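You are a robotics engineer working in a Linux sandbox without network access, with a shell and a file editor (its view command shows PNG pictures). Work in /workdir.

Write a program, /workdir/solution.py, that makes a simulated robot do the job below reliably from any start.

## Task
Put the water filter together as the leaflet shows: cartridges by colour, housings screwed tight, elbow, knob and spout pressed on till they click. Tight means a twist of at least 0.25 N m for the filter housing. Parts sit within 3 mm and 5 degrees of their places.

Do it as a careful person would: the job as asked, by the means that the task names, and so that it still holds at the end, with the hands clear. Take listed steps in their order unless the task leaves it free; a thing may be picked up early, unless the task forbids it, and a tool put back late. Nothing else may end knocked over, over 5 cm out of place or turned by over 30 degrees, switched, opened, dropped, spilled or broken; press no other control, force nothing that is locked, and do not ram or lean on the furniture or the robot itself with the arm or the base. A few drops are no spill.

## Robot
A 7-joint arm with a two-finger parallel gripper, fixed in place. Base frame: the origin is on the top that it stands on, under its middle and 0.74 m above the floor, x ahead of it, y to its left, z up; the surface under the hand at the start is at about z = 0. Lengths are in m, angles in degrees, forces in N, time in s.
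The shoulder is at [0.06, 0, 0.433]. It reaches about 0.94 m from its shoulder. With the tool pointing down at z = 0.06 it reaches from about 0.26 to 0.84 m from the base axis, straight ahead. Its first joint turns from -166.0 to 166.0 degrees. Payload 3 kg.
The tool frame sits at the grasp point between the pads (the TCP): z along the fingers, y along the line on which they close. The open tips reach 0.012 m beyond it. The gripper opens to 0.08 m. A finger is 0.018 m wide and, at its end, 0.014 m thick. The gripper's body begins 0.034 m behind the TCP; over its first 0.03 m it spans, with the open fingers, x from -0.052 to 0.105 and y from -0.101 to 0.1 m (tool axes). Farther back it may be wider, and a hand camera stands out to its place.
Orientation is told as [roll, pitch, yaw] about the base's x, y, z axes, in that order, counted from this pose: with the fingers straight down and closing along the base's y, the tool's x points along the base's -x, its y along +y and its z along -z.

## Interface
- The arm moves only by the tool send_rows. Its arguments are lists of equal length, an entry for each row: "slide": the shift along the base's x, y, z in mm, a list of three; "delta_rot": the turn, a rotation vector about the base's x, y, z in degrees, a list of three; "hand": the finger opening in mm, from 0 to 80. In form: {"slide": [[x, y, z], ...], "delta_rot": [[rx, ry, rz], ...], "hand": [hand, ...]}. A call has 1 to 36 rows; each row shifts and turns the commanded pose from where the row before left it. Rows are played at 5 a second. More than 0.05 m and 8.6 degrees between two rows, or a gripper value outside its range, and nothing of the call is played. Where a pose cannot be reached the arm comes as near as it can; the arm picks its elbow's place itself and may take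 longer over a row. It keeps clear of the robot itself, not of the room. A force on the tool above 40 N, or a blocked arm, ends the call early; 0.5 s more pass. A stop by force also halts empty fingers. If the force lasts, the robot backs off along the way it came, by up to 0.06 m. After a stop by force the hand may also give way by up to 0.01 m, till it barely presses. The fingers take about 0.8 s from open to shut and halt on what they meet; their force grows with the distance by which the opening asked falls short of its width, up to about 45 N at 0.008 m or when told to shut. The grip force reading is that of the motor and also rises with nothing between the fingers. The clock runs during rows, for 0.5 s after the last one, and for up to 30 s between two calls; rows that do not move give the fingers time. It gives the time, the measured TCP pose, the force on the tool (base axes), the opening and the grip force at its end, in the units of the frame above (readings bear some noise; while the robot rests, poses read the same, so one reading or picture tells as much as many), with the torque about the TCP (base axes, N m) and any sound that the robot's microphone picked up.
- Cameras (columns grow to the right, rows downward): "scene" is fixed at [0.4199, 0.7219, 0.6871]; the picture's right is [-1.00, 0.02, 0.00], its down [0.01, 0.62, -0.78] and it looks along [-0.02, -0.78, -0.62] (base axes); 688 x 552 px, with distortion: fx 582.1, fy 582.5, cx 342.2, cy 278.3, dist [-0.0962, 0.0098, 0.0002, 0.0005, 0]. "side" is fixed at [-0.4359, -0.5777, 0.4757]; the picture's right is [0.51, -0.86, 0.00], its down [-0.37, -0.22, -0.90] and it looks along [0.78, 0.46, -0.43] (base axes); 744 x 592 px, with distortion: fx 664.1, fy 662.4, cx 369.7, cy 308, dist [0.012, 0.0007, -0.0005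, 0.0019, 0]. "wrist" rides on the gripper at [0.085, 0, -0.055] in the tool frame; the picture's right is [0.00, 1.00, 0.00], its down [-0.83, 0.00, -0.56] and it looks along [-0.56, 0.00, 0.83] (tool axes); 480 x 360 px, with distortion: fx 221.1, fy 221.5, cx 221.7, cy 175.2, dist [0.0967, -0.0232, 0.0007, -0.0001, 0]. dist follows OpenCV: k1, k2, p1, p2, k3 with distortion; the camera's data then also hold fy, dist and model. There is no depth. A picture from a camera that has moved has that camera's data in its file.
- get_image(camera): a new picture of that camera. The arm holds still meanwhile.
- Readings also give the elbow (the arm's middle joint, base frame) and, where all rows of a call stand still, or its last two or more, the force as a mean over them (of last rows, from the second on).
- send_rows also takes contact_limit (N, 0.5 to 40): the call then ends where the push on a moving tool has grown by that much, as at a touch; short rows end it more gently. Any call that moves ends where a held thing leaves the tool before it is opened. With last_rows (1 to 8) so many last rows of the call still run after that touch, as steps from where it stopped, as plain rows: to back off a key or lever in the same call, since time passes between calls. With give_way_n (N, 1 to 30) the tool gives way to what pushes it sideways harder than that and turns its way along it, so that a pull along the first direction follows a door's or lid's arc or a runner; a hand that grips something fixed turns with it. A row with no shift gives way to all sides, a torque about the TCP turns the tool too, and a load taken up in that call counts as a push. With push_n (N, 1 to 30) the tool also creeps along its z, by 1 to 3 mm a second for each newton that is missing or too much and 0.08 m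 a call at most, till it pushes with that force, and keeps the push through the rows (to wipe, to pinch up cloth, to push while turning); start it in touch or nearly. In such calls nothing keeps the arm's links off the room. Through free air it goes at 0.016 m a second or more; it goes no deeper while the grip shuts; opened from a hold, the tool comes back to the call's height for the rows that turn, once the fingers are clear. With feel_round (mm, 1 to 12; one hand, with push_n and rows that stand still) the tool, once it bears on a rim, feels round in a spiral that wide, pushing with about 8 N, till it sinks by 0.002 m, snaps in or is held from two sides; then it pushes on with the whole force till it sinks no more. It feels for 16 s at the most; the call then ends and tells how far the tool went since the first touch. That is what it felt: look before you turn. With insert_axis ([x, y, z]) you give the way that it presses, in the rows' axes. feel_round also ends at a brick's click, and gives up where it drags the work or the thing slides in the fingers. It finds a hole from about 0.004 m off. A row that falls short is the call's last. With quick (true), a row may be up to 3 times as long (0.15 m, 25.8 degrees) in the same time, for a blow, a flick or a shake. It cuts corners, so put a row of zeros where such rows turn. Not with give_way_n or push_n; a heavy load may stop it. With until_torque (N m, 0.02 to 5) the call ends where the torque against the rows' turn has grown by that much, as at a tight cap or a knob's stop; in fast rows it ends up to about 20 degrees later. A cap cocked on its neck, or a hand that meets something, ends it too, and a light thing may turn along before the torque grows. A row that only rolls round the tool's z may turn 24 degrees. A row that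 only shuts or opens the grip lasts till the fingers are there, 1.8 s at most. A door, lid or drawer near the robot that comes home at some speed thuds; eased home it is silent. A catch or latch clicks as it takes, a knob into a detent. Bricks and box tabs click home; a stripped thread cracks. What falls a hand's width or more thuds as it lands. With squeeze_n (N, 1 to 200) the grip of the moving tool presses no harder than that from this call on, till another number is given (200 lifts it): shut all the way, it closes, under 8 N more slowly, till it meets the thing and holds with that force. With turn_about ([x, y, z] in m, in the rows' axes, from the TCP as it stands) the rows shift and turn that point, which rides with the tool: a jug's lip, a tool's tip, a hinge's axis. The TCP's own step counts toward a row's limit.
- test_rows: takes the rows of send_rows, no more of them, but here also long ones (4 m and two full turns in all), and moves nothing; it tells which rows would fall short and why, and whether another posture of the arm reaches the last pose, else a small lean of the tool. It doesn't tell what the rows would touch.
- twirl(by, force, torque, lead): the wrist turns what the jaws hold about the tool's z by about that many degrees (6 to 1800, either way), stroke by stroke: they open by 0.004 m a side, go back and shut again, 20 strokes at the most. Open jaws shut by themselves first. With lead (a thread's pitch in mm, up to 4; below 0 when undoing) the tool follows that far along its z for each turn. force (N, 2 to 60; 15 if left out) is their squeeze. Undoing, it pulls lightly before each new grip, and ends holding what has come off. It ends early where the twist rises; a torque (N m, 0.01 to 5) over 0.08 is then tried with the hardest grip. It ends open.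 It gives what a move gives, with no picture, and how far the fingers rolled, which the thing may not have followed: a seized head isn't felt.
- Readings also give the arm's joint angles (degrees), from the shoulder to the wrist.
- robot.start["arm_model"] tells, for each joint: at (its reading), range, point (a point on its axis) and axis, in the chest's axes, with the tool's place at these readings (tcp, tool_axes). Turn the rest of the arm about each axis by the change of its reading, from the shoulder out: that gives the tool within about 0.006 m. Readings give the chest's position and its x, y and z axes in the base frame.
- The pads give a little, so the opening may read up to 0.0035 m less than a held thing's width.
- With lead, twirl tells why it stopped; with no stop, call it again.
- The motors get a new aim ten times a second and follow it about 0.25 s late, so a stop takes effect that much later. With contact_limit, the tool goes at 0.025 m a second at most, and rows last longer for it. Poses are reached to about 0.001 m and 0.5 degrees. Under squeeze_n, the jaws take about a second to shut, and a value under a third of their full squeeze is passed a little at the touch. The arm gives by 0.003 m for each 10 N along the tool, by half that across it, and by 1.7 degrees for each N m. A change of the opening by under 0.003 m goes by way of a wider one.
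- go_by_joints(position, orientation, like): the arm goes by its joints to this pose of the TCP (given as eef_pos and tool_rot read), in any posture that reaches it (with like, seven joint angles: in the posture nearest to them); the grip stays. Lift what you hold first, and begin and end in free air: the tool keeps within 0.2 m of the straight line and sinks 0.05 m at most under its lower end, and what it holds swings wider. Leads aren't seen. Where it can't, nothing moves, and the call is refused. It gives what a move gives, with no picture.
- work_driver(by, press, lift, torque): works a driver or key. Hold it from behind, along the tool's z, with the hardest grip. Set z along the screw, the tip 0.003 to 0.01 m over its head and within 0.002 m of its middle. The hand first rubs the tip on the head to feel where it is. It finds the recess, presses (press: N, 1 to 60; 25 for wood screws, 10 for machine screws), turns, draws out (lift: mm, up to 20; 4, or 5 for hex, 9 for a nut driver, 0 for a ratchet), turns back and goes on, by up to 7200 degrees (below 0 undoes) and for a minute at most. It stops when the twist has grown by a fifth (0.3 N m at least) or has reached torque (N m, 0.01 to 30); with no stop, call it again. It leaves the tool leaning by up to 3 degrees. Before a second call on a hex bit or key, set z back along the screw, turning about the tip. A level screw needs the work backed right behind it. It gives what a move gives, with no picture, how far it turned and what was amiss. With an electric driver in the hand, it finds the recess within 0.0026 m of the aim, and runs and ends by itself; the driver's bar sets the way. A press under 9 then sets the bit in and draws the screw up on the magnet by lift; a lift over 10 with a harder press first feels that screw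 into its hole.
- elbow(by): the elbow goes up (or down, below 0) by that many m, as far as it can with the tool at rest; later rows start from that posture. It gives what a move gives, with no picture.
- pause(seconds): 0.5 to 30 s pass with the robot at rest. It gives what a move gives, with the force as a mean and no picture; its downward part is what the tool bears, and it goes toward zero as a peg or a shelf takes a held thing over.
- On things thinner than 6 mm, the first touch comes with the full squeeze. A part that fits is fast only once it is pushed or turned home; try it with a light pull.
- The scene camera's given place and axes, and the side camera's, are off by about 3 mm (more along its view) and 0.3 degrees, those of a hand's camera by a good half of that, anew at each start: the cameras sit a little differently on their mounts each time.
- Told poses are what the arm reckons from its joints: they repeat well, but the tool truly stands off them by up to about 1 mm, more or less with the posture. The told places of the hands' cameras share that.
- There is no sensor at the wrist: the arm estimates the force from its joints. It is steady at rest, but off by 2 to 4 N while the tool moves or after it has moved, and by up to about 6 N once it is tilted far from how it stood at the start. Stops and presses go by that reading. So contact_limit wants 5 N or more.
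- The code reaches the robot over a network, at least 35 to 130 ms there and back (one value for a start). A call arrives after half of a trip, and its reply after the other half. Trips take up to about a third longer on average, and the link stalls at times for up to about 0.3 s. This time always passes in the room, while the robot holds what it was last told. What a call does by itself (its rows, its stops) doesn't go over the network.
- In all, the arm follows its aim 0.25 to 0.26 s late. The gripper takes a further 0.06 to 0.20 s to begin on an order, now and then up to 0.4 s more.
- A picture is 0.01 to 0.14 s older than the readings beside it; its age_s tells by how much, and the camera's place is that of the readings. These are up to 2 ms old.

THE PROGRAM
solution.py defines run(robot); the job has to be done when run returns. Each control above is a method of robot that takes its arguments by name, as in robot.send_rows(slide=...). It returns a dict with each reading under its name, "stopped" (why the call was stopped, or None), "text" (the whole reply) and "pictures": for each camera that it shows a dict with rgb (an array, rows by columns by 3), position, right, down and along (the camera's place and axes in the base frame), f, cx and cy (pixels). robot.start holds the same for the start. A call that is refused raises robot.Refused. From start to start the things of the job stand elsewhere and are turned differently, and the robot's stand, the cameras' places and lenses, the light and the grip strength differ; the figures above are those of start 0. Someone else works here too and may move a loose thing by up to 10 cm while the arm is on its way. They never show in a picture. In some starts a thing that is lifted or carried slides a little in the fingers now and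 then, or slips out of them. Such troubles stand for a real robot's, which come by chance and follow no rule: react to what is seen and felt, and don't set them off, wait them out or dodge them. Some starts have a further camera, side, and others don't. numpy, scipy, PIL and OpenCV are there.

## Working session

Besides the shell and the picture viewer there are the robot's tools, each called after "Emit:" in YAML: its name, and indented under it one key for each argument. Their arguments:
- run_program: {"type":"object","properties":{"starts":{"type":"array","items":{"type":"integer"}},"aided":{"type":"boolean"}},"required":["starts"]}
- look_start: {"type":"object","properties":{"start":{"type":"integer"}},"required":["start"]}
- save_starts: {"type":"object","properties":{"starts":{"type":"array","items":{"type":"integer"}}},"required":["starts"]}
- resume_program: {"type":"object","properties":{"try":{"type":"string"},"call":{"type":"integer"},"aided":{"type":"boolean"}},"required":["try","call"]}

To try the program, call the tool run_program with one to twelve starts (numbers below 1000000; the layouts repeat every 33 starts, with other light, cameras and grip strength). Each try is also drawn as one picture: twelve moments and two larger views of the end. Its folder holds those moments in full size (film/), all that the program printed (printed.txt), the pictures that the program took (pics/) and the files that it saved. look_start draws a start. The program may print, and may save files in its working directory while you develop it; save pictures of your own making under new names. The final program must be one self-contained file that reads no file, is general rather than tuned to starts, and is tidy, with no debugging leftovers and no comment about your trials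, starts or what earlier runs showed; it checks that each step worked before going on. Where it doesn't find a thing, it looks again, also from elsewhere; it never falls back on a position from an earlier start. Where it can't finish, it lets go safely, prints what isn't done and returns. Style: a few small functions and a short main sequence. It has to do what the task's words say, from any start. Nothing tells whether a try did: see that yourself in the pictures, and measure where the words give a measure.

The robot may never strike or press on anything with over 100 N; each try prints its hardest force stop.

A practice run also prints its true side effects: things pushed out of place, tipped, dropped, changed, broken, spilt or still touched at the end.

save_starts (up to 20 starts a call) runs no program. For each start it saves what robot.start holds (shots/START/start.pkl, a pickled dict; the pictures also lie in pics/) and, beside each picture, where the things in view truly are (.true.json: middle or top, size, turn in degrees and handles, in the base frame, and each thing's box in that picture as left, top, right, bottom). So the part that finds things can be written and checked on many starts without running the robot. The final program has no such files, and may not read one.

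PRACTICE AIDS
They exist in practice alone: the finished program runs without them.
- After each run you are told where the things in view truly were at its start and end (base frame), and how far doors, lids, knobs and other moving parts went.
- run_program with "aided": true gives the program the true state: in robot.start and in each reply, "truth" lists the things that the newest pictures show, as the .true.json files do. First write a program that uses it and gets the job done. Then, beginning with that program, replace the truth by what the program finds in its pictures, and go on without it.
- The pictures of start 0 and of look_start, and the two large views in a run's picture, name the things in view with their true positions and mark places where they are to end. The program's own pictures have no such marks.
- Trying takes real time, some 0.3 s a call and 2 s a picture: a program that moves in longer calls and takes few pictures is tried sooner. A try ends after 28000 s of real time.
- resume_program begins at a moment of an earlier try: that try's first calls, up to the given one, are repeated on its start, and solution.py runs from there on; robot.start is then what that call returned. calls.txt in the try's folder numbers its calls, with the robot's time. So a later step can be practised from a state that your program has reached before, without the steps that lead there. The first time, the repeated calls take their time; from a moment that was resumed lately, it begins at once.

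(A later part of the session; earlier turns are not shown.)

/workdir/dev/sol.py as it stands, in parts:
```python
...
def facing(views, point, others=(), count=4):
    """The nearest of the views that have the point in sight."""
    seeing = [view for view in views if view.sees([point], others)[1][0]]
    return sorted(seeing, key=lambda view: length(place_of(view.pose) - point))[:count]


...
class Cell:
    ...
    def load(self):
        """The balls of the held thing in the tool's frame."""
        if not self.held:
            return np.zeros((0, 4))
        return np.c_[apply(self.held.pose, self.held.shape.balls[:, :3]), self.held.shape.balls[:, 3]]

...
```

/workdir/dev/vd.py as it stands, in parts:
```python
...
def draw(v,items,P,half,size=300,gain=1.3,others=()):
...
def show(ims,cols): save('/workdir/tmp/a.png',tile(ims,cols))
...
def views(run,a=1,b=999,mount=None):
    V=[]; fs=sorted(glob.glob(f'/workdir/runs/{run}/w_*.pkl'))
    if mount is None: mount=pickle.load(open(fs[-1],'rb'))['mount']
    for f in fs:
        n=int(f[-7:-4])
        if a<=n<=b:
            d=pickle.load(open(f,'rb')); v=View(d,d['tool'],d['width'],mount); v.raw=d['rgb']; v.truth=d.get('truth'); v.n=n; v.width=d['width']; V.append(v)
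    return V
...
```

```bash
cd /workdir && grep -v "go_b\| view \|refit_base\|   base" runs/025_start111/log.txt | awk '$1>1052 && $1<1400' | grep ">>\|TROUBLE\|heard\|TRUE" | cut -c1-200 | head -40; grep -n "scrutinise  <stopper\|find_again" runs/025_start111/log.txt | sed -n 1,14p | cut -c1-60; awk '$1>916 && $1<1060' runs/025_start111/log.txt | grep " view " | awk '{print $1,$4}' | tr '\n' ';'
```

```text
1052.6 >> scrutinise  <stopper 53.4 345.1 121.3 lean 8.9 yaw -3.7 L0.45> -> <stopper 52.4 343.9 119.8 lean 8.9 yaw -12.3 L0.54>  (1s)
1052.6 >> find_parts   52.7 346.9 0.0 200  True ->  (4s)
1052.6 >> find_again  <stopper 53.4 345.1 121.3 lean 8.9 yaw -3.7 L0.56> ->  (5s)
1094.6 >> turned_about base    -> <base 136.5 328.9 0.0 lean 0.0 yaw -3.4 L0.34> (1s)
1094.6 >> turned_about base    -> <base 136.5 328.9 0.0 lean 0.0 yaw -3.4 L0.34> (1s)
1094.6 >> find_base   -> <base 136.5 328.9 0.0 lean 0.0 yaw -3.4 L0.34> (4s)
1106.8 >> scrutinise  <spout 504.8 111.0 14.7 lean 2.0 yaw -225.3 L0.45> -> <spout 504.8 110.8 14.8 lean 2.0 yaw -225.3 L0.55>  (1s)
1126.6 >> scrutinise  <housing -129.4 322.8 -0.0 lean 0.0 yaw 0.2 L0.61> -> <housing -130.1 323.7 0.0 lean 0.0 yaw -9.9 L0.58>  (1s)
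1131.9 >> scrutinise  <housing 38.7 541.4 0.0 lean 0.0 yaw -0.9 L0.59> -> <housing 39.0 542.7 -0.0 lean 0.0 yaw -4.2 L0.56>  (1s)
1138.9 >> scrutinise  <housing 70.6 693.3 0.0 lean 0.0 yaw 1.2 L0.58> -> <housing 70.5 694.5 0.0 lean 0.0 yaw -1.7 L0.55>  (1s)
1157.2 >> scrutinise  <stopper 546.7 270.0 0.0 lean 0.0 yaw -0.0 L0.61> -> <stopper 547.8 270.7 -1.5 lean 0.9 yaw -89.0 L0.63>  (1s)
1167.1 >> scrutinise  <stopper 397.6 -98.7 -0.4 lean 35.1 yaw -191.7 L0.55> -> <knob 390.0 -97.9 0.0 lean 0.0 yaw 2.1 L0.70>  (1s)
1178.7 >> scrutinise  <stopper 341.2 287.4 0.0 lean 0.0 yaw 12.0 L0.54> -> <stopper 341.3 287.5 -0.9 lean 2.8 yaw -75.9 L0.63>  (2s)
1188.9 >> scrutinise  <stopper 52.4 343.9 119.8 lean 8.9 yaw -12.3 L0.45> -> <stopper 52.9 344.8 120.8 lean 8.9 yaw -9.8 L0.64>  (1s)
1204.8 >> scrutinise  <screen 564.2 152.9 0.0 lean 0.0 yaw -2.1 L0.56> -> <screen 565.0 153.2 0.0 lean 0.0 yaw -1.8 L0.53>  (2s)
1224.9 >> scrutinise  <elbow 196.6 -113.1 0.0 lean 0.0 yaw -9.6 L0.56> -> <elbow 196.6 -112.2 -0.0 lean 0.0 yaw -10.8 L0.68>  (1s)
1224.9 >> find_parts     True ->  (41s)
1224.9 >> survey  ->  (51s)
1224.9 >> choose  stopper -86.0 14.0 133.5 lean 0.0 yaw 0.0  -> <stopper 52.9 344.8 120.8 lean 8.9 yaw -9.8 L0.64> (0s)
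1237.6 >> scrutinise  <stopper 52.9 344.8 120.8 lean 8.9 yaw -9.8 L0.64> -> <stopper 51.9 346.6 120.1 lean 2.9 yaw -10.0 L0.71>  (1s)
1237.6 >> is_seated  <stopper 51.9 346.6 120.1 lean 2.9 yaw -10.0 L0.64> -86.0 14.0 133.5 lean 0.0 yaw 0.0 -> True (0s)
1237.6 >> is_seated  <stopper 51.9 346.6 120.1 lean 2.9 yaw -10.0 L0.64> -86.0 14.0 133.5 lean 0.0 yaw 0.0 -> True (0s)
1237.6 >> fit  stopper -86.0 14.0 133.5 lean 0.0 yaw 0.0 ->  (1s)
1237.6    TRUE lter base 136 329 32 sing seal 51 348 34 cartridge 51 348 96 e stopper 269 286 47 sing seal 136 343 34 cartridge 136 343 96 sing seal 223 338 34 cartridge 223 338 96
1237.6 >> plan_grip  <stopper 341.3 287.5 -0.9 lean 2.8 yaw -75.9 L0.63>  -> -0.1 0.5 28.2 lean 10.0 yaw -260.0 13.40 37.9 25.1 5.6 141.3 2.2 26.0 17.0 (2s)
1237.6 >> choose  stopper 0.0 14.0 133.5 lean 0.0 yaw 0.0  -> <stopper 341.3 287.5 -0.9 lean 2.8 yaw -75.9 L0.63> (2s)
1248.2 >> scrutinise  <stopper 341.3 287.5 -0.9 lean 2.8 yaw -75.9 L0.63> -> <stopper 341.4 288.0 -1.4 lean 0.5 yaw -134.7 L0.62>  (2s)
1248.2 >> is_seated  <stopper 341.4 288.0 -1.4 lean 0.5 yaw -134.7 L0.63> 0.0 14.0 133.5 lean 0.0 yaw 0.0 -> False (0s)
1248.2 >> plan_grip  <stopper 341.4 288.0 -1.4 lean 0.5 yaw -134.7 L0.63>  -> -0.2 0.1 27.6 lean 5.0 yaw -210.0 13.40 40.9 23.1 3.8 148.4 6.2 13.1 23.0 (2s)
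1264.5 >> pick  <stopper 341.5 288.1 -1.4 lean 0.5 yaw -134.6 L0.63> -0.2 0.1 27.6 lean 5.0 yaw -210.0 13.40 40.9 23.1 3.8 148.4 6.2 13.1 23.0  ->  (0s)
1267.9 >> refit_held   ->  (0s)
1269.8 >> refit_held   ->  (0s)
1274.1 >> lower   ->  (0s)
1276.7 >> set_in  0.0 14.0 133.5 lean 0.0 yaw 0.0 -> <stopper 137.6 343.0 132.7 lean 0.3 yaw -93.6 L0.00> (1s)
1284.4 >> scrutinise  <stopper 137.6 343.0 132.7 lean 0.3 yaw -93.6 L0.00> -> <stopper 136.5 343.2 133.2 lean 0.3 yaw -96.6 L0.67>  (1s)
1284.4 >> is_seated  <stopper 136.5 343.2 133.2 lean 0.3 yaw -96.6 L0.00> 0.0 14.0 133.5 lean 0.0 yaw 0.0 -> True (0s)
1284.4 >> fit  stopper 0.0 14.0 133.5 lean 0.0 yaw 0.0 ->  (7s)
1284.4    TRUE lter base 136 329 32 sing seal 51 348 34 cartridge 51 348 96 e stopper 269 286 47 sing seal 136 343 34 cartridge 137 343 96 sing seal 223 338 34 cartridge 223 338 96 e stopper 136 343 1
1284.4 >> choose  stopper 86.0 14.0 133.5 lean 0.0 yaw 0.0  -> <stopper 547.8 270.7 -1.5 lean 0.9 yaw -89.0 L0.63> (0s)
1295.9 >> scrutinise  <stopper 547.8 270.7 -1.5 lean 0.9 yaw -89.0 L0.63> -> <stopper 547.6 270.6 -1.5 lean 1.0 yaw -76.2 L0.62>  (1s)
70:  91.8 >> scrutinise  <stopper 546.8 270.4 -0.0 lean 0.0 
78: 102.5 >> scrutinise  <stopper 341.5 287.8 0.0 lean 0.0 y
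85: 111.9 >> scrutinise  <stopper 397.3 -98.8 -1.6 lean 34.2
92: 121.0 >> scrutinise  <stopper 439.3 119.6 8.0 lean 0.0 y
260: 371.7 >> scrutinise  <stopper 546.7 270.2 0.0 lean 0.0 
268: 383.4 >> scrutinise  <stopper 341.5 287.6 -0.0 lean 0.0
278: 397.6 >> scrutinise  <stopper 439.3 119.4 8.0 lean 0.0 
770: 890.3 >> scrutinise  <stopper 439.1 119.4 8.0 lean 0.0 
808: 936.8 >> scrutinise  <stopper 276.0 276.8 37.3 lean 60.
817: 946.2 >> scrutinise  <stopper 51.6 348.1 133.5 lean 0.0
829: 946.2 >> find_again  <stopper 51.6 348.1 133.5 lean 0.0
837: 952.0 >> scrutinise  <stopper 54.0 343.8 130.0 lean 0.0
870: 992.4 >> scrutinise  <stopper 275.9 276.9 38.7 lean 61.
878:1000.8 >> scrutinise  <stopper 55.1 345.1 130.0 lean 0.1
924.2 160;926.4 161;929.1 162;934.0 163;936.8 164;941.7 165;946.2 166;947.8 167;952.0 168;958.3 169;959.8 170;979.4 171;981.5 172;984.3 173;989.4 174;992.4 175;996.4 176;1000.8 177;1002.4 178;1006.9 179;1013.9 180;1015.6 181;1031.6 182;1033.7 183;1036.5 184;1041.3 185;1044.3 186;1048.1 187;1052.6 188;1058.8 189;
```

```bash
cd /workdir && echo 104; grep -v "go_b\| view \|refit_base\|   base" runs/025_start104/log.txt | awk '$1>550 && $1<860' | grep ">>\|TROUBLE\|heard\|TRUE" | grep -i "stopper\|TROUBLE" | cut -c1-200 | head -40; python3 - <<'E'
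import pickle,glob
for s in (104,109,111):
  fs=sorted(glob.glob(f'/workdir/runs/025_start{s}/w_*.pkl'))
  seen=set()
  for f in fs:
    for t in pickle.load(open(f,'rb'))['truth'] or []:
        if 'stopper' in t['name'] and t.get('tilt',0)>20:
            k=(tuple(round(x*200) for x in t['centre']),t['tilt'])
            if k not in seen: seen.add(k); print(s,f[-7:-4],t)
E
```

```text
104
 554.9 TROUBLE the arm was stopped: the held thing left the tool; the commanded pose is now the measured one
 576.2 >> scrutinise  <stopper 22.3 563.7 0.0 lean 0.0 yaw -11.7 L0.59> -> <stopper 22.4 563.3 0.0 lean 0.0 yaw -8.9 L0.61>  (1s)
 576.2 >> find_again  <stopper 163.7 490.3 0.0 lean 7.4 yaw -205.6 L0.00> ->  (3s)
 576.2 >> plan_grip  <stopper 367.7 272.8 -0.0 lean 0.0 yaw -10.8 L0.65>  -> 0.5 0.6 28.8 lean 15.0 yaw 50.0 13.40 45.0 26.6 -3.2 137.0 4.1 31.4 -1.0 (2s)
 576.2 >> choose  stopper -86.0 14.0 133.5 lean 0.0 yaw 0.0  -> <stopper 367.7 272.8 -0.0 lean 0.0 yaw -10.8 L0.65> (2s)
 588.8 >> scrutinise  <stopper 367.7 272.8 -0.0 lean 0.0 yaw -10.8 L0.65> -> <stopper 368.6 272.2 0.0 lean 0.0 yaw 10.3 L0.65>  (2s)
 588.8 >> is_seated  <stopper 368.6 272.2 0.0 lean 0.0 yaw 10.3 L0.65> -86.0 14.0 133.5 lean 0.0 yaw 0.0 -> False (0s)
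 588.8 >> plan_grip  <stopper 368.6 272.2 0.0 lean 0.0 yaw 10.3 L0.65>  -> 0.7 0.4 28.8 lean 15.0 yaw 30.0 13.40 43.9 26.6 -2.3 137.0 2.6 31.4 -1.0 (2s)
 607.6 >> pick  <stopper 368.2 272.6 -0.3 lean 0.0 yaw 10.4 L0.65> 0.7 0.4 28.8 lean 15.0 yaw 30.0 13.40 43.9 26.6 -2.3 137.0 2.6 31.4 -1.0  ->  (1s)
 619.8 >> set_in  -86.0 14.0 133.5 lean 0.0 yaw 0.0 -> <stopper 249.2 461.8 132.4 lean 0.2 yaw 45.9 L0.00> (1s)
 626.7 >> scrutinise  <stopper 249.2 461.8 132.4 lean 0.2 yaw 45.9 L0.00> -> <stopper 249.1 461.8 132.9 lean 0.2 yaw 41.7 L0.68>  (1s)
 626.7 >> is_seated  <stopper 249.1 461.8 132.9 lean 0.2 yaw 41.7 L0.00> -86.0 14.0 133.5 lean 0.0 yaw 0.0 -> True (0s)
 626.7 >> fit  stopper -86.0 14.0 133.5 lean 0.0 yaw 0.0 ->  (7s)
 626.7    TRUE lter base 246 374 32 sing seal 251 461 34 cartridge 250 461 96 sing seal 259 375 34 cartridge 260 376 96 e stopper 250 461 146 sing seal 269 290 34 cartridge 269 290 96
 626.7 >> plan_grip  <stopper 422.1 213.0 0.0 lean 0.0 yaw 10.7 L0.64>  -> -0.2 0.1 27.6 lean 5.0 yaw -30.0 13.40 43.9 24.0 -10.1 151.7 1.1 1.8 53.0 (1s)
 626.7 >> choose  stopper 0.0 14.0 133.5 lean 0.0 yaw 0.0  -> <stopper 422.1 213.0 0.0 lean 0.0 yaw 10.7 L0.64> (1s)
 635.5 >> scrutinise  <stopper 422.1 213.0 0.0 lean 0.0 yaw 10.7 L0.64> -> <stopper 421.9 212.8 0.0 lean 0.0 yaw -6.1 L0.64>  (2s)
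 635.5 >> is_seated  <stopper 421.9 212.8 0.0 lean 0.0 yaw -6.1 L0.64> 0.0 14.0 133.5 lean 0.0 yaw 0.0 -> False (0s)
 635.5 >> plan_grip  <stopper 421.9 212.8 0.0 lean 0.0 yaw -6.1 L0.64>  -> -0.2 -0.1 27.6 lean 5.0 yaw 20.0 13.40 35.8 23.7 -3.9 152.9 1.5 -1.3 17.0 (1s)
 648.0 >> pick  <stopper 421.9 212.9 -0.2 lean 0.1 yaw -6.1 L0.64> -0.2 -0.1 27.6 lean 5.0 yaw 20.0 13.40 35.8 23.7 -3.9 152.9 1.5 -1.3 17.0  ->  (1s)
 664.4 >> set_in  0.0 14.0 133.5 lean 0.0 yaw 0.0 -> <stopper 259.7 376.1 134.0 lean 0.4 yaw -143.8 L0.00> (1s)
 670.6 >> scrutinise  <stopper 259.7 376.1 134.0 lean 0.4 yaw -143.8 L0.00> -> <stopper 258.9 375.5 134.0 lean 0.4 yaw -148.3 L0.69>  (1s)
 670.6 >> is_seated  <stopper 258.9 375.5 134.0 lean 0.4 yaw -148.3 L0.00> 0.0 14.0 133.5 lean 0.0 yaw 0.0 -> True (0s)
 670.6 >> fit  stopper 0.0 14.0 133.5 lean 0.0 yaw 0.0 ->  (6s)
 670.6    TRUE lter base 246 374 32 sing seal 251 461 34 cartridge 250 461 96 sing seal 259 375 34 cartridge 259 375 96 e stopper 250 461 146 sing seal 269 290 34 cartridge 269 290 96 e stopper 260 37
 670.6 >> choose  stopper 86.0 14.0 133.5 lean 0.0 yaw 0.0  -> <stopper 22.4 563.3 0.0 lean 0.0 yaw -8.9 L0.61> (0s)
 678.0 >> scrutinise  <stopper 22.4 563.3 0.0 lean 0.0 yaw -8.9 L0.61> -> <stopper 22.2 563.4 0.0 lean 0.0 yaw -3.3 L0.61>  (2s)
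 678.0 >> is_seated  <stopper 22.2 563.4 0.0 lean 0.0 yaw -3.3 L0.61> 86.0 14.0 133.5 lean 0.0 yaw 0.0 -> False (0s)
 678.0 >> plan_grip  <stopper 22.2 563.4 0.0 lean 0.0 yaw -3.3 L0.61>  -> 0.1 0.2 27.6 lean 5.0 yaw 70.0 13.40 92.9 37.3 0.3 116.6 4.0 30.6 23.0 (1s)
 695.4 >> pick  <stopper 22.0 563.4 0.1 lean 0.1 yaw -3.3 L0.61> 0.1 0.2 27.6 lean 5.0 yaw 70.0 13.40 92.9 37.3 0.3 116.6 4.0 30.6 23.0  ->  (1s)
 707.4 >> set_in  86.0 14.0 133.5 lean 0.0 yaw 0.0 -> <stopper 267.8 289.9 132.0 lean 0.2 yaw -13.6 L0.00> (1s)
 714.2 >> scrutinise  <stopper 267.8 289.9 132.0 lean 0.2 yaw -13.6 L0.00> -> <stopper 267.7 291.1 133.0 lean 0.2 yaw -11.5 L0.66>  (1s)
 714.2 >> is_seated  <stopper 267.7 291.1 133.0 lean 0.2 yaw -11.5 L0.00> 86.0 14.0 133.5 lean 0.0 yaw 0.0 -> True (0s)
 714.2 >> fit  stopper 86.0 14.0 133.5 lean 0.0 yaw 0.0 ->  (5s)
 714.2    TRUE lter base 246 374 32 sing seal 251 461 34 cartridge 250 461 96 e stopper 269 291 145 sing seal 259 375 34 cartridge 259 375 96 e stopper 250 461 146 sing seal 269 290 34 cartridge 269 2
 766.6    TRUE lter base 246 374 32 sing seal 251 461 34 cartridge 250 461 96 e stopper 269 291 145 sing seal 259 375 34 cartridge 259 375 96 e stopper 250 461 146 sing seal 269 290 34 cartridge 269 2
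104 101 {'name': 'cartridge stopper', 'centre': [0.023, 0.563, 0.012], 'size': [0.032, 0.032, 0.024], 'yaw': -71.0, 'tilt': 180, 'foot_top_z': [0.0, 0.024]}
104 126 {'name': 'cartridge stopper', 'centre': [0.273, 0.295, 0.237], 'size': [0.032, 0.032, 0.024], 'yaw': -81.0, 'tilt': 180, 'foot_top_z': [0.225, 0.249]}
104 127 {'name': 'cartridge stopper', 'centre': [0.269, 0.29, 0.169], 'size': [0.032, 0.032, 0.024], 'yaw': -81.0, 'tilt': 180, 'foot_top_z': [0.157, 0.181]}
104 128 {'name': 'cartridge stopper', 'centre': [0.269, 0.291, 0.145], 'size': [0.032, 0.032, 0.024], 'yaw': -81.0, 'tilt': 180, 'foot_top_z': [0.133, 0.157]}
109 186 {'name': 'cartridge stopper', 'centre': [0.412, -0.458, 0.012], 'size': [0.032, 0.032, 0.024], 'yaw': -11.0, 'tilt': 42, 'foot_top_z': [-0.012, 0.036]}
111 160 {'name': 'cartridge stopper', 'centre': [0.269, 0.286, 0.047], 'size': [0.032, 0.032, 0.024], 'yaw': 25.0, 'tilt': 115, 'foot_top_z': [0.022, 0.072]}
111 310 {'name': 'cartridge stopper', 'centre': [0.253, 0.284, 0.045], 'size': [0.032, 0.032, 0.024], 'yaw': 8.0, 'tilt': 132, 'foot_top_z': [0.02, 0.069]}
```

```bash
cd /workdir/dev && cat > q17.py <<'E'
from vd import *
ims=[]
def row(run,a,b,P,n=6):
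    V=views(run,a,b); return [draw(v,[],P,24,260,1.8) for v in facing(V,np.array(P,float),count=n)]+[np.zeros((260,260,3),np.uint8)]*max(0,n-len(facing(V,np.array(P,float),count=n)))
ims+=row('025_start104',101,125,(22.5,563,12))
ims+=row('025_start104',104,112,(368.5,272.5,12))
ims+=row('025_start109',186,196,(412,-458,12))
ims+=row('025_start111',160,190,(269,286,47))
show(ims,6)
E
python3 q17.py
```

```text
(no output)
```

View /workdir/tmp/a.png

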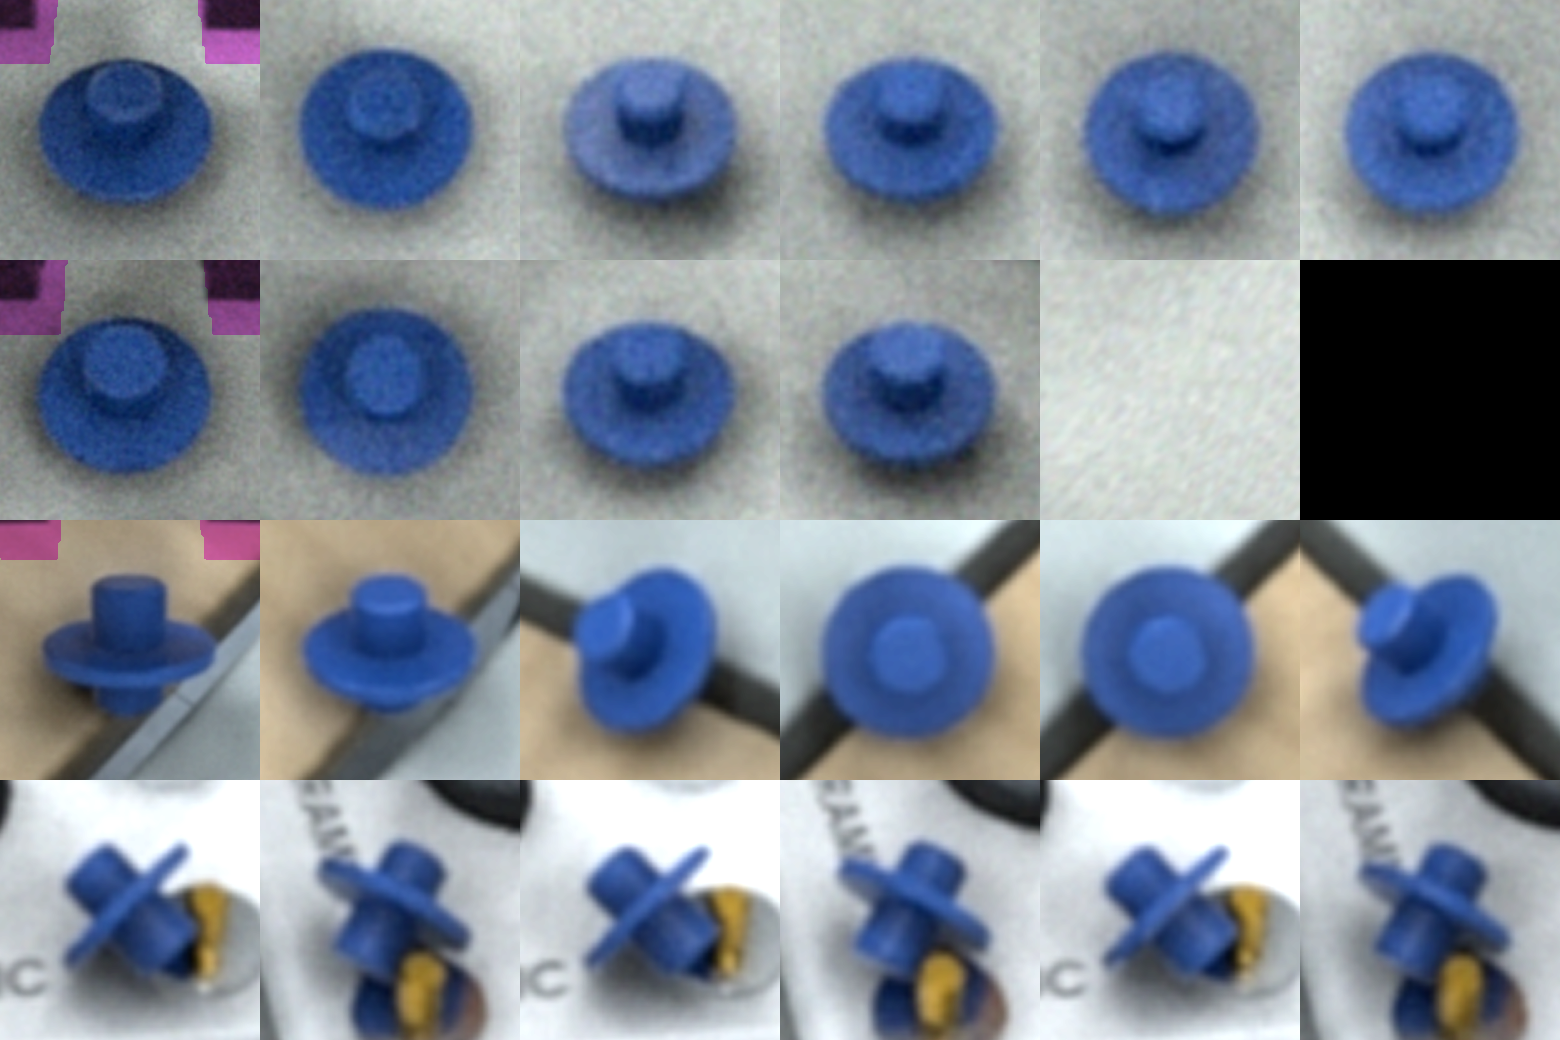

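```bash
cd /workdir && f(){ awk -v a=$2 -v b=$3 '$1>a && $1<b' runs/025_start$1/log.txt | grep -v "refit_base  \|refit_held  \| view \|go_b\|    base" | cut -c1-${4:-135}; }; f 120 1455 1506; python3 - <<'E'
import pickle,glob
for s,a,b in((120,205,262),(119,195,245)):
  last=None
  for n in range(a,b):
    for t in pickle.load(open(f'/workdir/runs/025_start{s}/w_{n:03d}.pkl','rb'))['truth']:
        if 'elbow' in t['name'] and t['centre'][2]<.1:
            k=(t['centre'],t['yaw'],t.get('tilt'))
            if k!=last: print(s,n,k,[(u['centre'],u.get('tilt')) for u in pickle.load(open(f'/workdir/runs/025_start{s}/w_{n:03d}.pkl','rb'))['truth'] if 'screen' in u['name']]); last=k
E
```

```text
1459.3 >> scrutinise  <elbow 246.1 -320.9 -3.9 lean 3.3 yaw -226.2 L0.59> -> <elbow 248.1 -320.7 -2.5 lean 1.8 yaw -226.8 L0.51>  (2s)
1459.3 >> plan_grip  <elbow 248.1 -320.7 -2.5 lean 1.8 yaw -226.8 L0.59>  -> 9.0 1.3 29.7 lean 25.0 yaw -90.0 49.30 -100.3 26.6 26.2 14
1463.8 #879 send 0.0 0.0 0.0 n1 | p 266.5 -334.6 131.2 r -0 -4 140 F -0 -0 1 w 60.5
1467.3 #883 send 18.2 18.3 -53.4 n3 | p 232.3 -324.1 50.0 r 1 -27 42 F 1 0 1 w 60.5
1469.4 #885 send 8.3 8.3 -22.5 n7 | p 241.0 -315.9 28.0 r 1 -27 42 F -1 -2 0 w 60.5
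1471.1 #886 send 0.0 0.0 0.0 n1 | p 241.1 -315.9 27.6 r 1 -27 42 F -0 -1 -1 w 49.5
1471.8 #887 send 0.0 0.0 12.0 n1 | p 240.9 -315.7 39.9 r 1 -27 42 F -0 -1 -0 w 49.5
1473.6 #888 send -22.2 -22.5 62.2 n6 | p 218.3 -338.1 102.2 r 1 -27 42 F 0 -1 -0 w 49.5
1473.6 >> pick  <elbow 248.0 -320.5 -2.4 lean 1.9 yaw -227.1 L0.59> 9.0 1.3 29.7 lean 25.0 yaw -90.0 49.30 -100.3 26.6 26.2 147.4 27.7 
1487.0    held 9.1 -8.8 27.3 lean 108.3 450.1 140.8 lean 4.2 yaw 43.1
1489.4 #898 send 20.9 -20.6 -64.2 n4 | p 133.3 439.0 105.4 r -0 -21 -46 F 0 3 1 w 49.5
1489.4    held 8.8 -9.0 27.3 lean 127.9 431.6 76.8 lean 0.5 yaw 43.4
1490.4 #900 send 0.5 -0.7 -5.3 n1 | p 134.2 438.7 100.3 r -0 -20 -46 F -0 1 0 w 49.5
1491.5 #901 send -0.4 -0.4 -4.2 n3 | p 134.0 438.2 95.5 r -0 -20 -46 F 1 1 1 w 49.5
1494.7 #902 send -0.2 0.1 -24.4 n13 | p 135.0 437.9 72.5 r -0 -21 -46 F 2 1 4 w 49.5
1494.7 >> lower   ->  (0s)
1495.5 #903 send 0.0 0.0 -1.2 n1 | p 134.9 437.7 71.9 r -0 -21 -46 F 2 1 5 w 49.5
1496.2 #904 send 0.0 0.0 -1.2 n1 | p 134.9 437.9 71.8 r -0 -21 -46 F 3 -3 11 w 49.5
1497.0 #905 send 0.0 0.0 -1.2 n1 | p 134.9 437.9 71.8 r -0 -21 -46 F 3 -2 13 w 49.5
1497.8 #906 send 0.0 0.0 -1.2 n1 | p 134.9 438.0 71.7 r -0 -21 -46 F 3 -3 16 w 49.5
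1498.5 #907 send 0.0 0.0 -1.2 n1 | p 134.9 438.0 71.7 r -0 -21 -46 F 3 -4 20 w 49.5
1499.3 #908 send 0.0 0.0 -1.2 n1 | p 134.9 438.1 71.6 r -0 -21 -46 F 3 -5 23 w 49.5
1500.1 #909 send 0.0 0.0 -1.2 n1 | p 134.9 438.2 71.5 r -1 -21 -45 F 3 -8 29 w 49.5
1500.9 #910 send 0.0 0.0 -1.2 n1 | p 135.0 438.4 71.4 r -1 -21 -45 F 4 -9 32 w 49.5
1501.6 #911 send 0.0 0.0 7.5 n1 | p 134.9 438.2 71.6 r -0 -21 -46 F 4 -1 10 w 49.5
1501.6 >> press  0 ->  (0s)
1503.2 #912 send 0.0 0.0 0.0 n1 | p 134.9 438.1 71.7 r -0 -21 -46 F 0 2 1 w 57.5
1505.0 #913 send -20.7 21.9 79.5 n5 | p 113.2 459.9 148.6 r -0 -20 -46 F 2 2 -1 w 57.5
1505.0 TROUBLE the elbow does not click
1505.7 #914 send 0.0 0.0 0.0 n1 | p 113.2 460.0 148.3 r -0 -20 -46 F 2 2 -1 w 57.5
120 205 ([0.136, 0.437, 0.063], -45.0, 6) [([0.128, 0.431, 0.052], 0)]
120 213 ([0.135, 0.438, 0.098], -43.0, 6) [([0.128, 0.432, 0.052], 0)]
120 214 ([0.136, 0.437, 0.063], -44.0, 6) [([0.128, 0.431, 0.052], 0)]
120 226 ([0.136, 0.437, 0.096], -44.0, 7) [([0.128, 0.431, 0.052], 0)]
120 227 ([0.136, 0.437, 0.063], -44.0, 7) [([0.128, 0.431, 0.052], 0)]
119 195 ([0.404, 0.115, 0.063], 132.0, 0) [([0.41, 0.121, 0.052], 0)]
119 237 ([0.403, 0.115, 0.099], 131.0, 0) [([0.41, 0.121, 0.052], 0)]
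119 238 ([0.404, 0.115, 0.063], 131.0, 0) [([0.41, 0.121, 0.052], 0)]
```

```bash
cd /workdir && f(){ awk -v a=$2 -v b=$3 '$1>a && $1<b' runs/025_start$1/log.txt | grep -v "refit_base  \|refit_held  \| view \|go_b\|    base" | cut -c1-${4:-135}; }; f 119 1252 1277 150; f 119 1330 1353; echo 109; f 109 205 223 170; echo 129; f 129 180 192 170;  f 129 455 471 170; echo 131;  f 131 270 290
```

```text
1254.0    held 10.8 0.2 22.9 lean 396.0 88.8 141.1 lean 1.1 yaw -141.2
1255.5 #738 send 14.2 32.8 -62.4 n4 | p 409.9 119.3 103.4 r -0 -29 69 F 0 -0 -1 w 31.2
1255.5    held 10.9 0.9 22.6 lean 409.7 120.8 78.4 lean 0.4 yaw -141.1
1256.5 #740 send 0.3 0.5 -4.7 n1 | p 410.2 119.9 98.7 r -1 -28 70 F -0 0 -2 w 31.2
1257.4 #741 send -0.0 -0.1 -4.0 n2 | p 409.8 120.0 94.8 r -1 -28 70 F -0 -0 -3 w 31.2
1260.8 #742 send 0.3 -0.2 -25.1 n13 | p 409.8 119.6 71.6 r -0 -29 69 F 2 -2 -11 w 31.2 heard: snap stopped in row 13: F changed by as much as was aske
1260.8 >> lower   ->  (0s)
1261.6 #743 send 0.0 0.0 -1.2 n1 | p 409.9 119.7 71.6 r -0 -29 69 F -0 2 -1 w 31.2
1262.3 #744 send 0.0 0.0 2.0 n1 | p 409.9 119.7 71.6 r -1 -28 69 F 1 -4 -7 w 31.2
1262.3 >> press  0 ->  (0s)
1263.5 #745 send 0.0 0.0 0.0 n1 | p 409.9 120.2 72.8 r -1 -28 70 F 0 -0 -1 w 39.0
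1265.1 #746 send -14.8 -37.8 74.7 n5 | p 394.9 82.1 148.1 r -1 -28 70 F -1 2 -2 w 39.0
1265.1 >> set_in  -150.0 12.0 45.0 lean 0.0 yaw 90.0 -> <elbow 409.6 121.5 47.7 lean 0.1 yaw -140.6 L0.00> (1s)
1273.0 #751 send 0.0 0.0 0.0 n1 | p 417.0 75.5 181.9 r 0 -4 120 F 0 -0 -1 w 80.1
1275.7 >> scrutinise  <elbow 409.6 121.5 47.7 lean 0.1 yaw -140.6 L0.00> -> <elbow 411.8 118.5 51.2 lean 0.1 yaw -145.5 L0.37>  (1s)
1275.7 >> is_seated  <elbow 411.8 118.5 51.2 lean 0.1 yaw -145.5 L0.00> -150.0 12.0 45.0 lean 0.0 yaw 90.0 -> False (0s)
1275.7 TROUBLE the elbow does not sit right
1276.9 #755 send 0.0 0.0 0.0 n1 | p 471.2 138.3 231.7 r -0 -4 -160 F -2 1 1 w 80.1
1333.0 #789 send -22.3 29.7 -46.9 n3 | p 413.4 101.3 94.1 r 1 -38 125 F 1 2 0 w 60.1
1335.0 #791 send -9.2 12.3 -20.0 n7 | p 404.5 113.6 73.5 r 1 -38 125 F 1 1 1 w 60.1
1336.5 #792 send 0.0 0.0 0.0 n1 | p 404.3 113.4 73.6 r 1 -38 125 F 1 1 1 w 49.4
1337.7 #793 send 0.0 0.0 33.0 n3 | p 404.1 113.9 107.0 r 2 -38 124 F 2 0 -2 w 49.4 heard: pop
1339.4 #794 send 25.9 -35.2 54.7 n6 | p 429.8 78.5 160.9 r 1 -38 125 F 0 0 -1 w 49.4
1339.4 >> pick  <elbow 409.2 121.3 44.7 lean 3.2 yaw -144.6 L0.44> 9.0 1.7 29.5 lean 35.0 yaw -90.0 49.30 -26.3 23.9 25.3 141.6 28.0 44
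1340.5    held 16.2 -9.5 23.0 lean 438.5 89.6 136.9 lean 4.4 yaw -140.6
1342.1 #798 send -26.8 29.8 -58.2 n4 | p 405.2 113.5 106.2 r 0 -39 129 F 1 1 0 w 49.4
1342.1    held 16.2 -9.3 23.3 lean 410.8 121.1 77.9 lean 0.2 yaw -140.5
1343.0 #800 send -0.4 -0.8 -4.2 n1 | p 404.4 112.8 102.5 r 0 -39 129 F 0 2 0 w 49.4
1344.2 #801 send 0.3 -0.1 -4.5 n3 | p 404.1 112.8 97.6 r 0 -39 129 F -1 1 -1 w 49.4
1347.7 #802 send 0.6 -0.1 -24.6 n13 | p 404.5 112.7 73.7 r 1 -39 128 F 2 -0 -2 w 49.4 heard: snap stopped in row 13: F changed by as mu
1347.7 >> lower   ->  (0s)
1348.4 #803 send 0.0 0.0 -1.2 n1 | p 404.5 112.6 73.7 r 1 -39 128 F 1 -1 7 w 49.4
1349.2 #804 send 0.0 0.0 1.8 n1 | p 404.5 112.6 73.7 r 1 -39 128 F 2 -0 -3 w 49.4
1349.2 >> press  0 ->  (0s)
1350.6 #805 send 0.0 0.0 0.0 n1 | p 404.5 112.5 74.7 r 1 -39 128 F -0 0 -1 w 57.5 heard: pop
1352.2 #806 send 34.3 -41.5 65.8 n5 | p 438.9 71.1 140.3 r 1 -39 128 F 1 2 1 w 57.5
1352.2 TROUBLE the elbow does not click
1352.9 #807 send 0.0 0.0 0.0 n1 | p 439.0 71.3 140.2 r 1 -39 128 F -0 1 0 w 57.5
109
 209.6 >> plan_grip  <base 309.1 133.0 0.0 lean 0.0 yaw -91.8 L0.60>  -> -0.5 14.0 48.4 lean 10.0 yaw -180.0 45.60 23.8 11.3 -0.1 164.2 -45.8 12.6 -19.0 (0s)
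 211.0 #122 send 0.0 0.0 0.0 n1 | p 324.1 132.9 153.7 r -0 22 -0 F 0 2 -0 w 56.6
 216.3 #127 send -0.8 -10.7 -59.8 n4 | p 322.6 136.0 72.3 r -0 10 88 F -0 0 -1 w 56.6
 218.5 #129 send 0.3 -3.2 -24.0 n7 | p 322.7 133.7 48.5 r 0 10 88 F -1 0 -1 w 56.6
 220.0 #130 send 0.0 0.0 0.0 n1 | p 323.9 133.8 48.0 r 0 10 88 F 1 8 -13 w 45.6 stopped in row 1: F passed its limit at 40 N (the readings are from after the stop); 
 220.0 >> pick  <base 308.8 132.8 -0.1 lean 0.1 yaw -91.8 L0.60> -0.5 14.0 48.4 lean 10.0 yaw -180.0 45.60 23.8 11.3 -0.1 164.2 -45.8 12.6 -19.0  ->  (1s)
 221.2 #131 send -0.0 0.1 40.1 n5 | p 325.0 130.6 45.5 r 0 10 86 F 2 -8 6 w 46.0 stopped in row 1: F passed its limit at 40 N (the readings are from after the stop); 
 221.2 TROUBLE the hand was stopped: stopped in row 1: the force on the tool passed its limit at 40 N (the readings are from after the stop); the commanded pose is now th
 222.6 #132 send 0.0 0.0 0.0 n1 | p 326.2 127.4 46.2 r 0 9 86 F -4 4 0 w 45.6 stopped in row 1: F passed its limit at 55 N (the readings are from after the stop); 
129
 189.8 #104 send 26.8 27.7 -45.8 n3 | p 300.0 -122.2 69.8 r -0 40 -134 F -2 -0 2 w 57.0
 191.6 #106 send 11.3 11.9 -19.3 n7 | p 306.3 -114.7 59.2 r 0 40 -133 F -1 0 1 w 57.0 stopped in row 6: F changed by as much as was asked; the commanded pose now lies on 
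 191.6 TROUBLE something is in the fingers' way
 456.3 #238 send 0.0 0.0 0.0 n1 | p 344.3 -98.9 147.9 r 0 -4 180 F 1 0 0 w 57.0
 470.6 #248 send 27.1 27.4 -45.8 n3 | p 297.5 -125.7 75.2 r 0 -40 46 F -2 -1 2 w 57.0 stopped in row 3: F passed its limit at 40 N (the readings are from after the stop);
 470.6 TROUBLE the hand was stopped: stopped in row 3: the force on the tool passed its limit at 40 N (the readings are from after the stop); the commanded pose is now th
131
 270.8 #161 send 0.0 0.0 0.0 n1 | p 351.8 262.0 169.2 r 0 -4 60 F 1 2 1 w 62.9
 274.6 #165 send 0.6 0.3 -59.3 n3 | p 373.6 297.2 76.7 r 0 0 117 F -0 -0 2 w 62.9
 276.8 #166 send -1.2 -0.2 -31.4 n8 | p 372.3 297.5 45.3 r -0 0 117 F 0 1 -0 w 62.9
 278.1 #167 send 0.3 -0.3 -0.0 n1 | p 372.7 296.5 45.4 r -0 0 117 F 0 2 -1 w 56.1
 279.1 #168 send 0.0 0.0 0.0 n1 | p 372.7 296.5 45.3 r -0 0 117 F -0 1 -2 w 61.9
 280.1 #169 send -0.1 0.7 23.0 n2 | p 372.2 296.9 67.8 r 0 0 117 F 2 0 0 w 61.9
 281.3 #170 send 0.0 0.0 0.0 n1 | p 374.7 298.8 69.8 r -0 -0 117 F 4 4 2 w 38.8
 282.8 #171 send -2.1 -1.6 -11.5 n4 | p 371.8 296.5 60.7 r 0 0 117 F -0 1 1 w 37.7 stopped in row 4: F passed its limit at 40 N (the re
 283.6 #172 send 0.0 0.0 3.0 n1 | p 371.8 296.5 63.8 r 0 0 117 F -1 2 -1 w 38.1
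 284.7 #173 send 0.0 0.0 0.0 n1 | p 371.8 296.5 63.7 r 0 0 117 F -0 1 -1 w 49.0
 286.8 #174 send 0.8 0.7 -16.4 n6 | p 372.5 297.1 50.8 r 0 -0 117 F 0 1 1 w 49.0 stopped in row 6: F changed by as much as was asked; t
 287.6 #175 send 0.0 0.0 3.0 n1 | p 372.0 297.1 53.8 r -0 -0 117 F 0 -0 -1 w 49.0
 289.0 #176 send 0.6 0.1 76.5 n4 | p 373.0 297.4 130.8 r 0 -0 117 F 0 1 -2 w 49.0
 289.0 >> coax_seal  <seal 372.6 297.2 31.8 lean 0.0 yaw -91.2 L0.00> -86.0 14.0 32.0 lean 0.0 yaw 0.0 ->  (1s)
```

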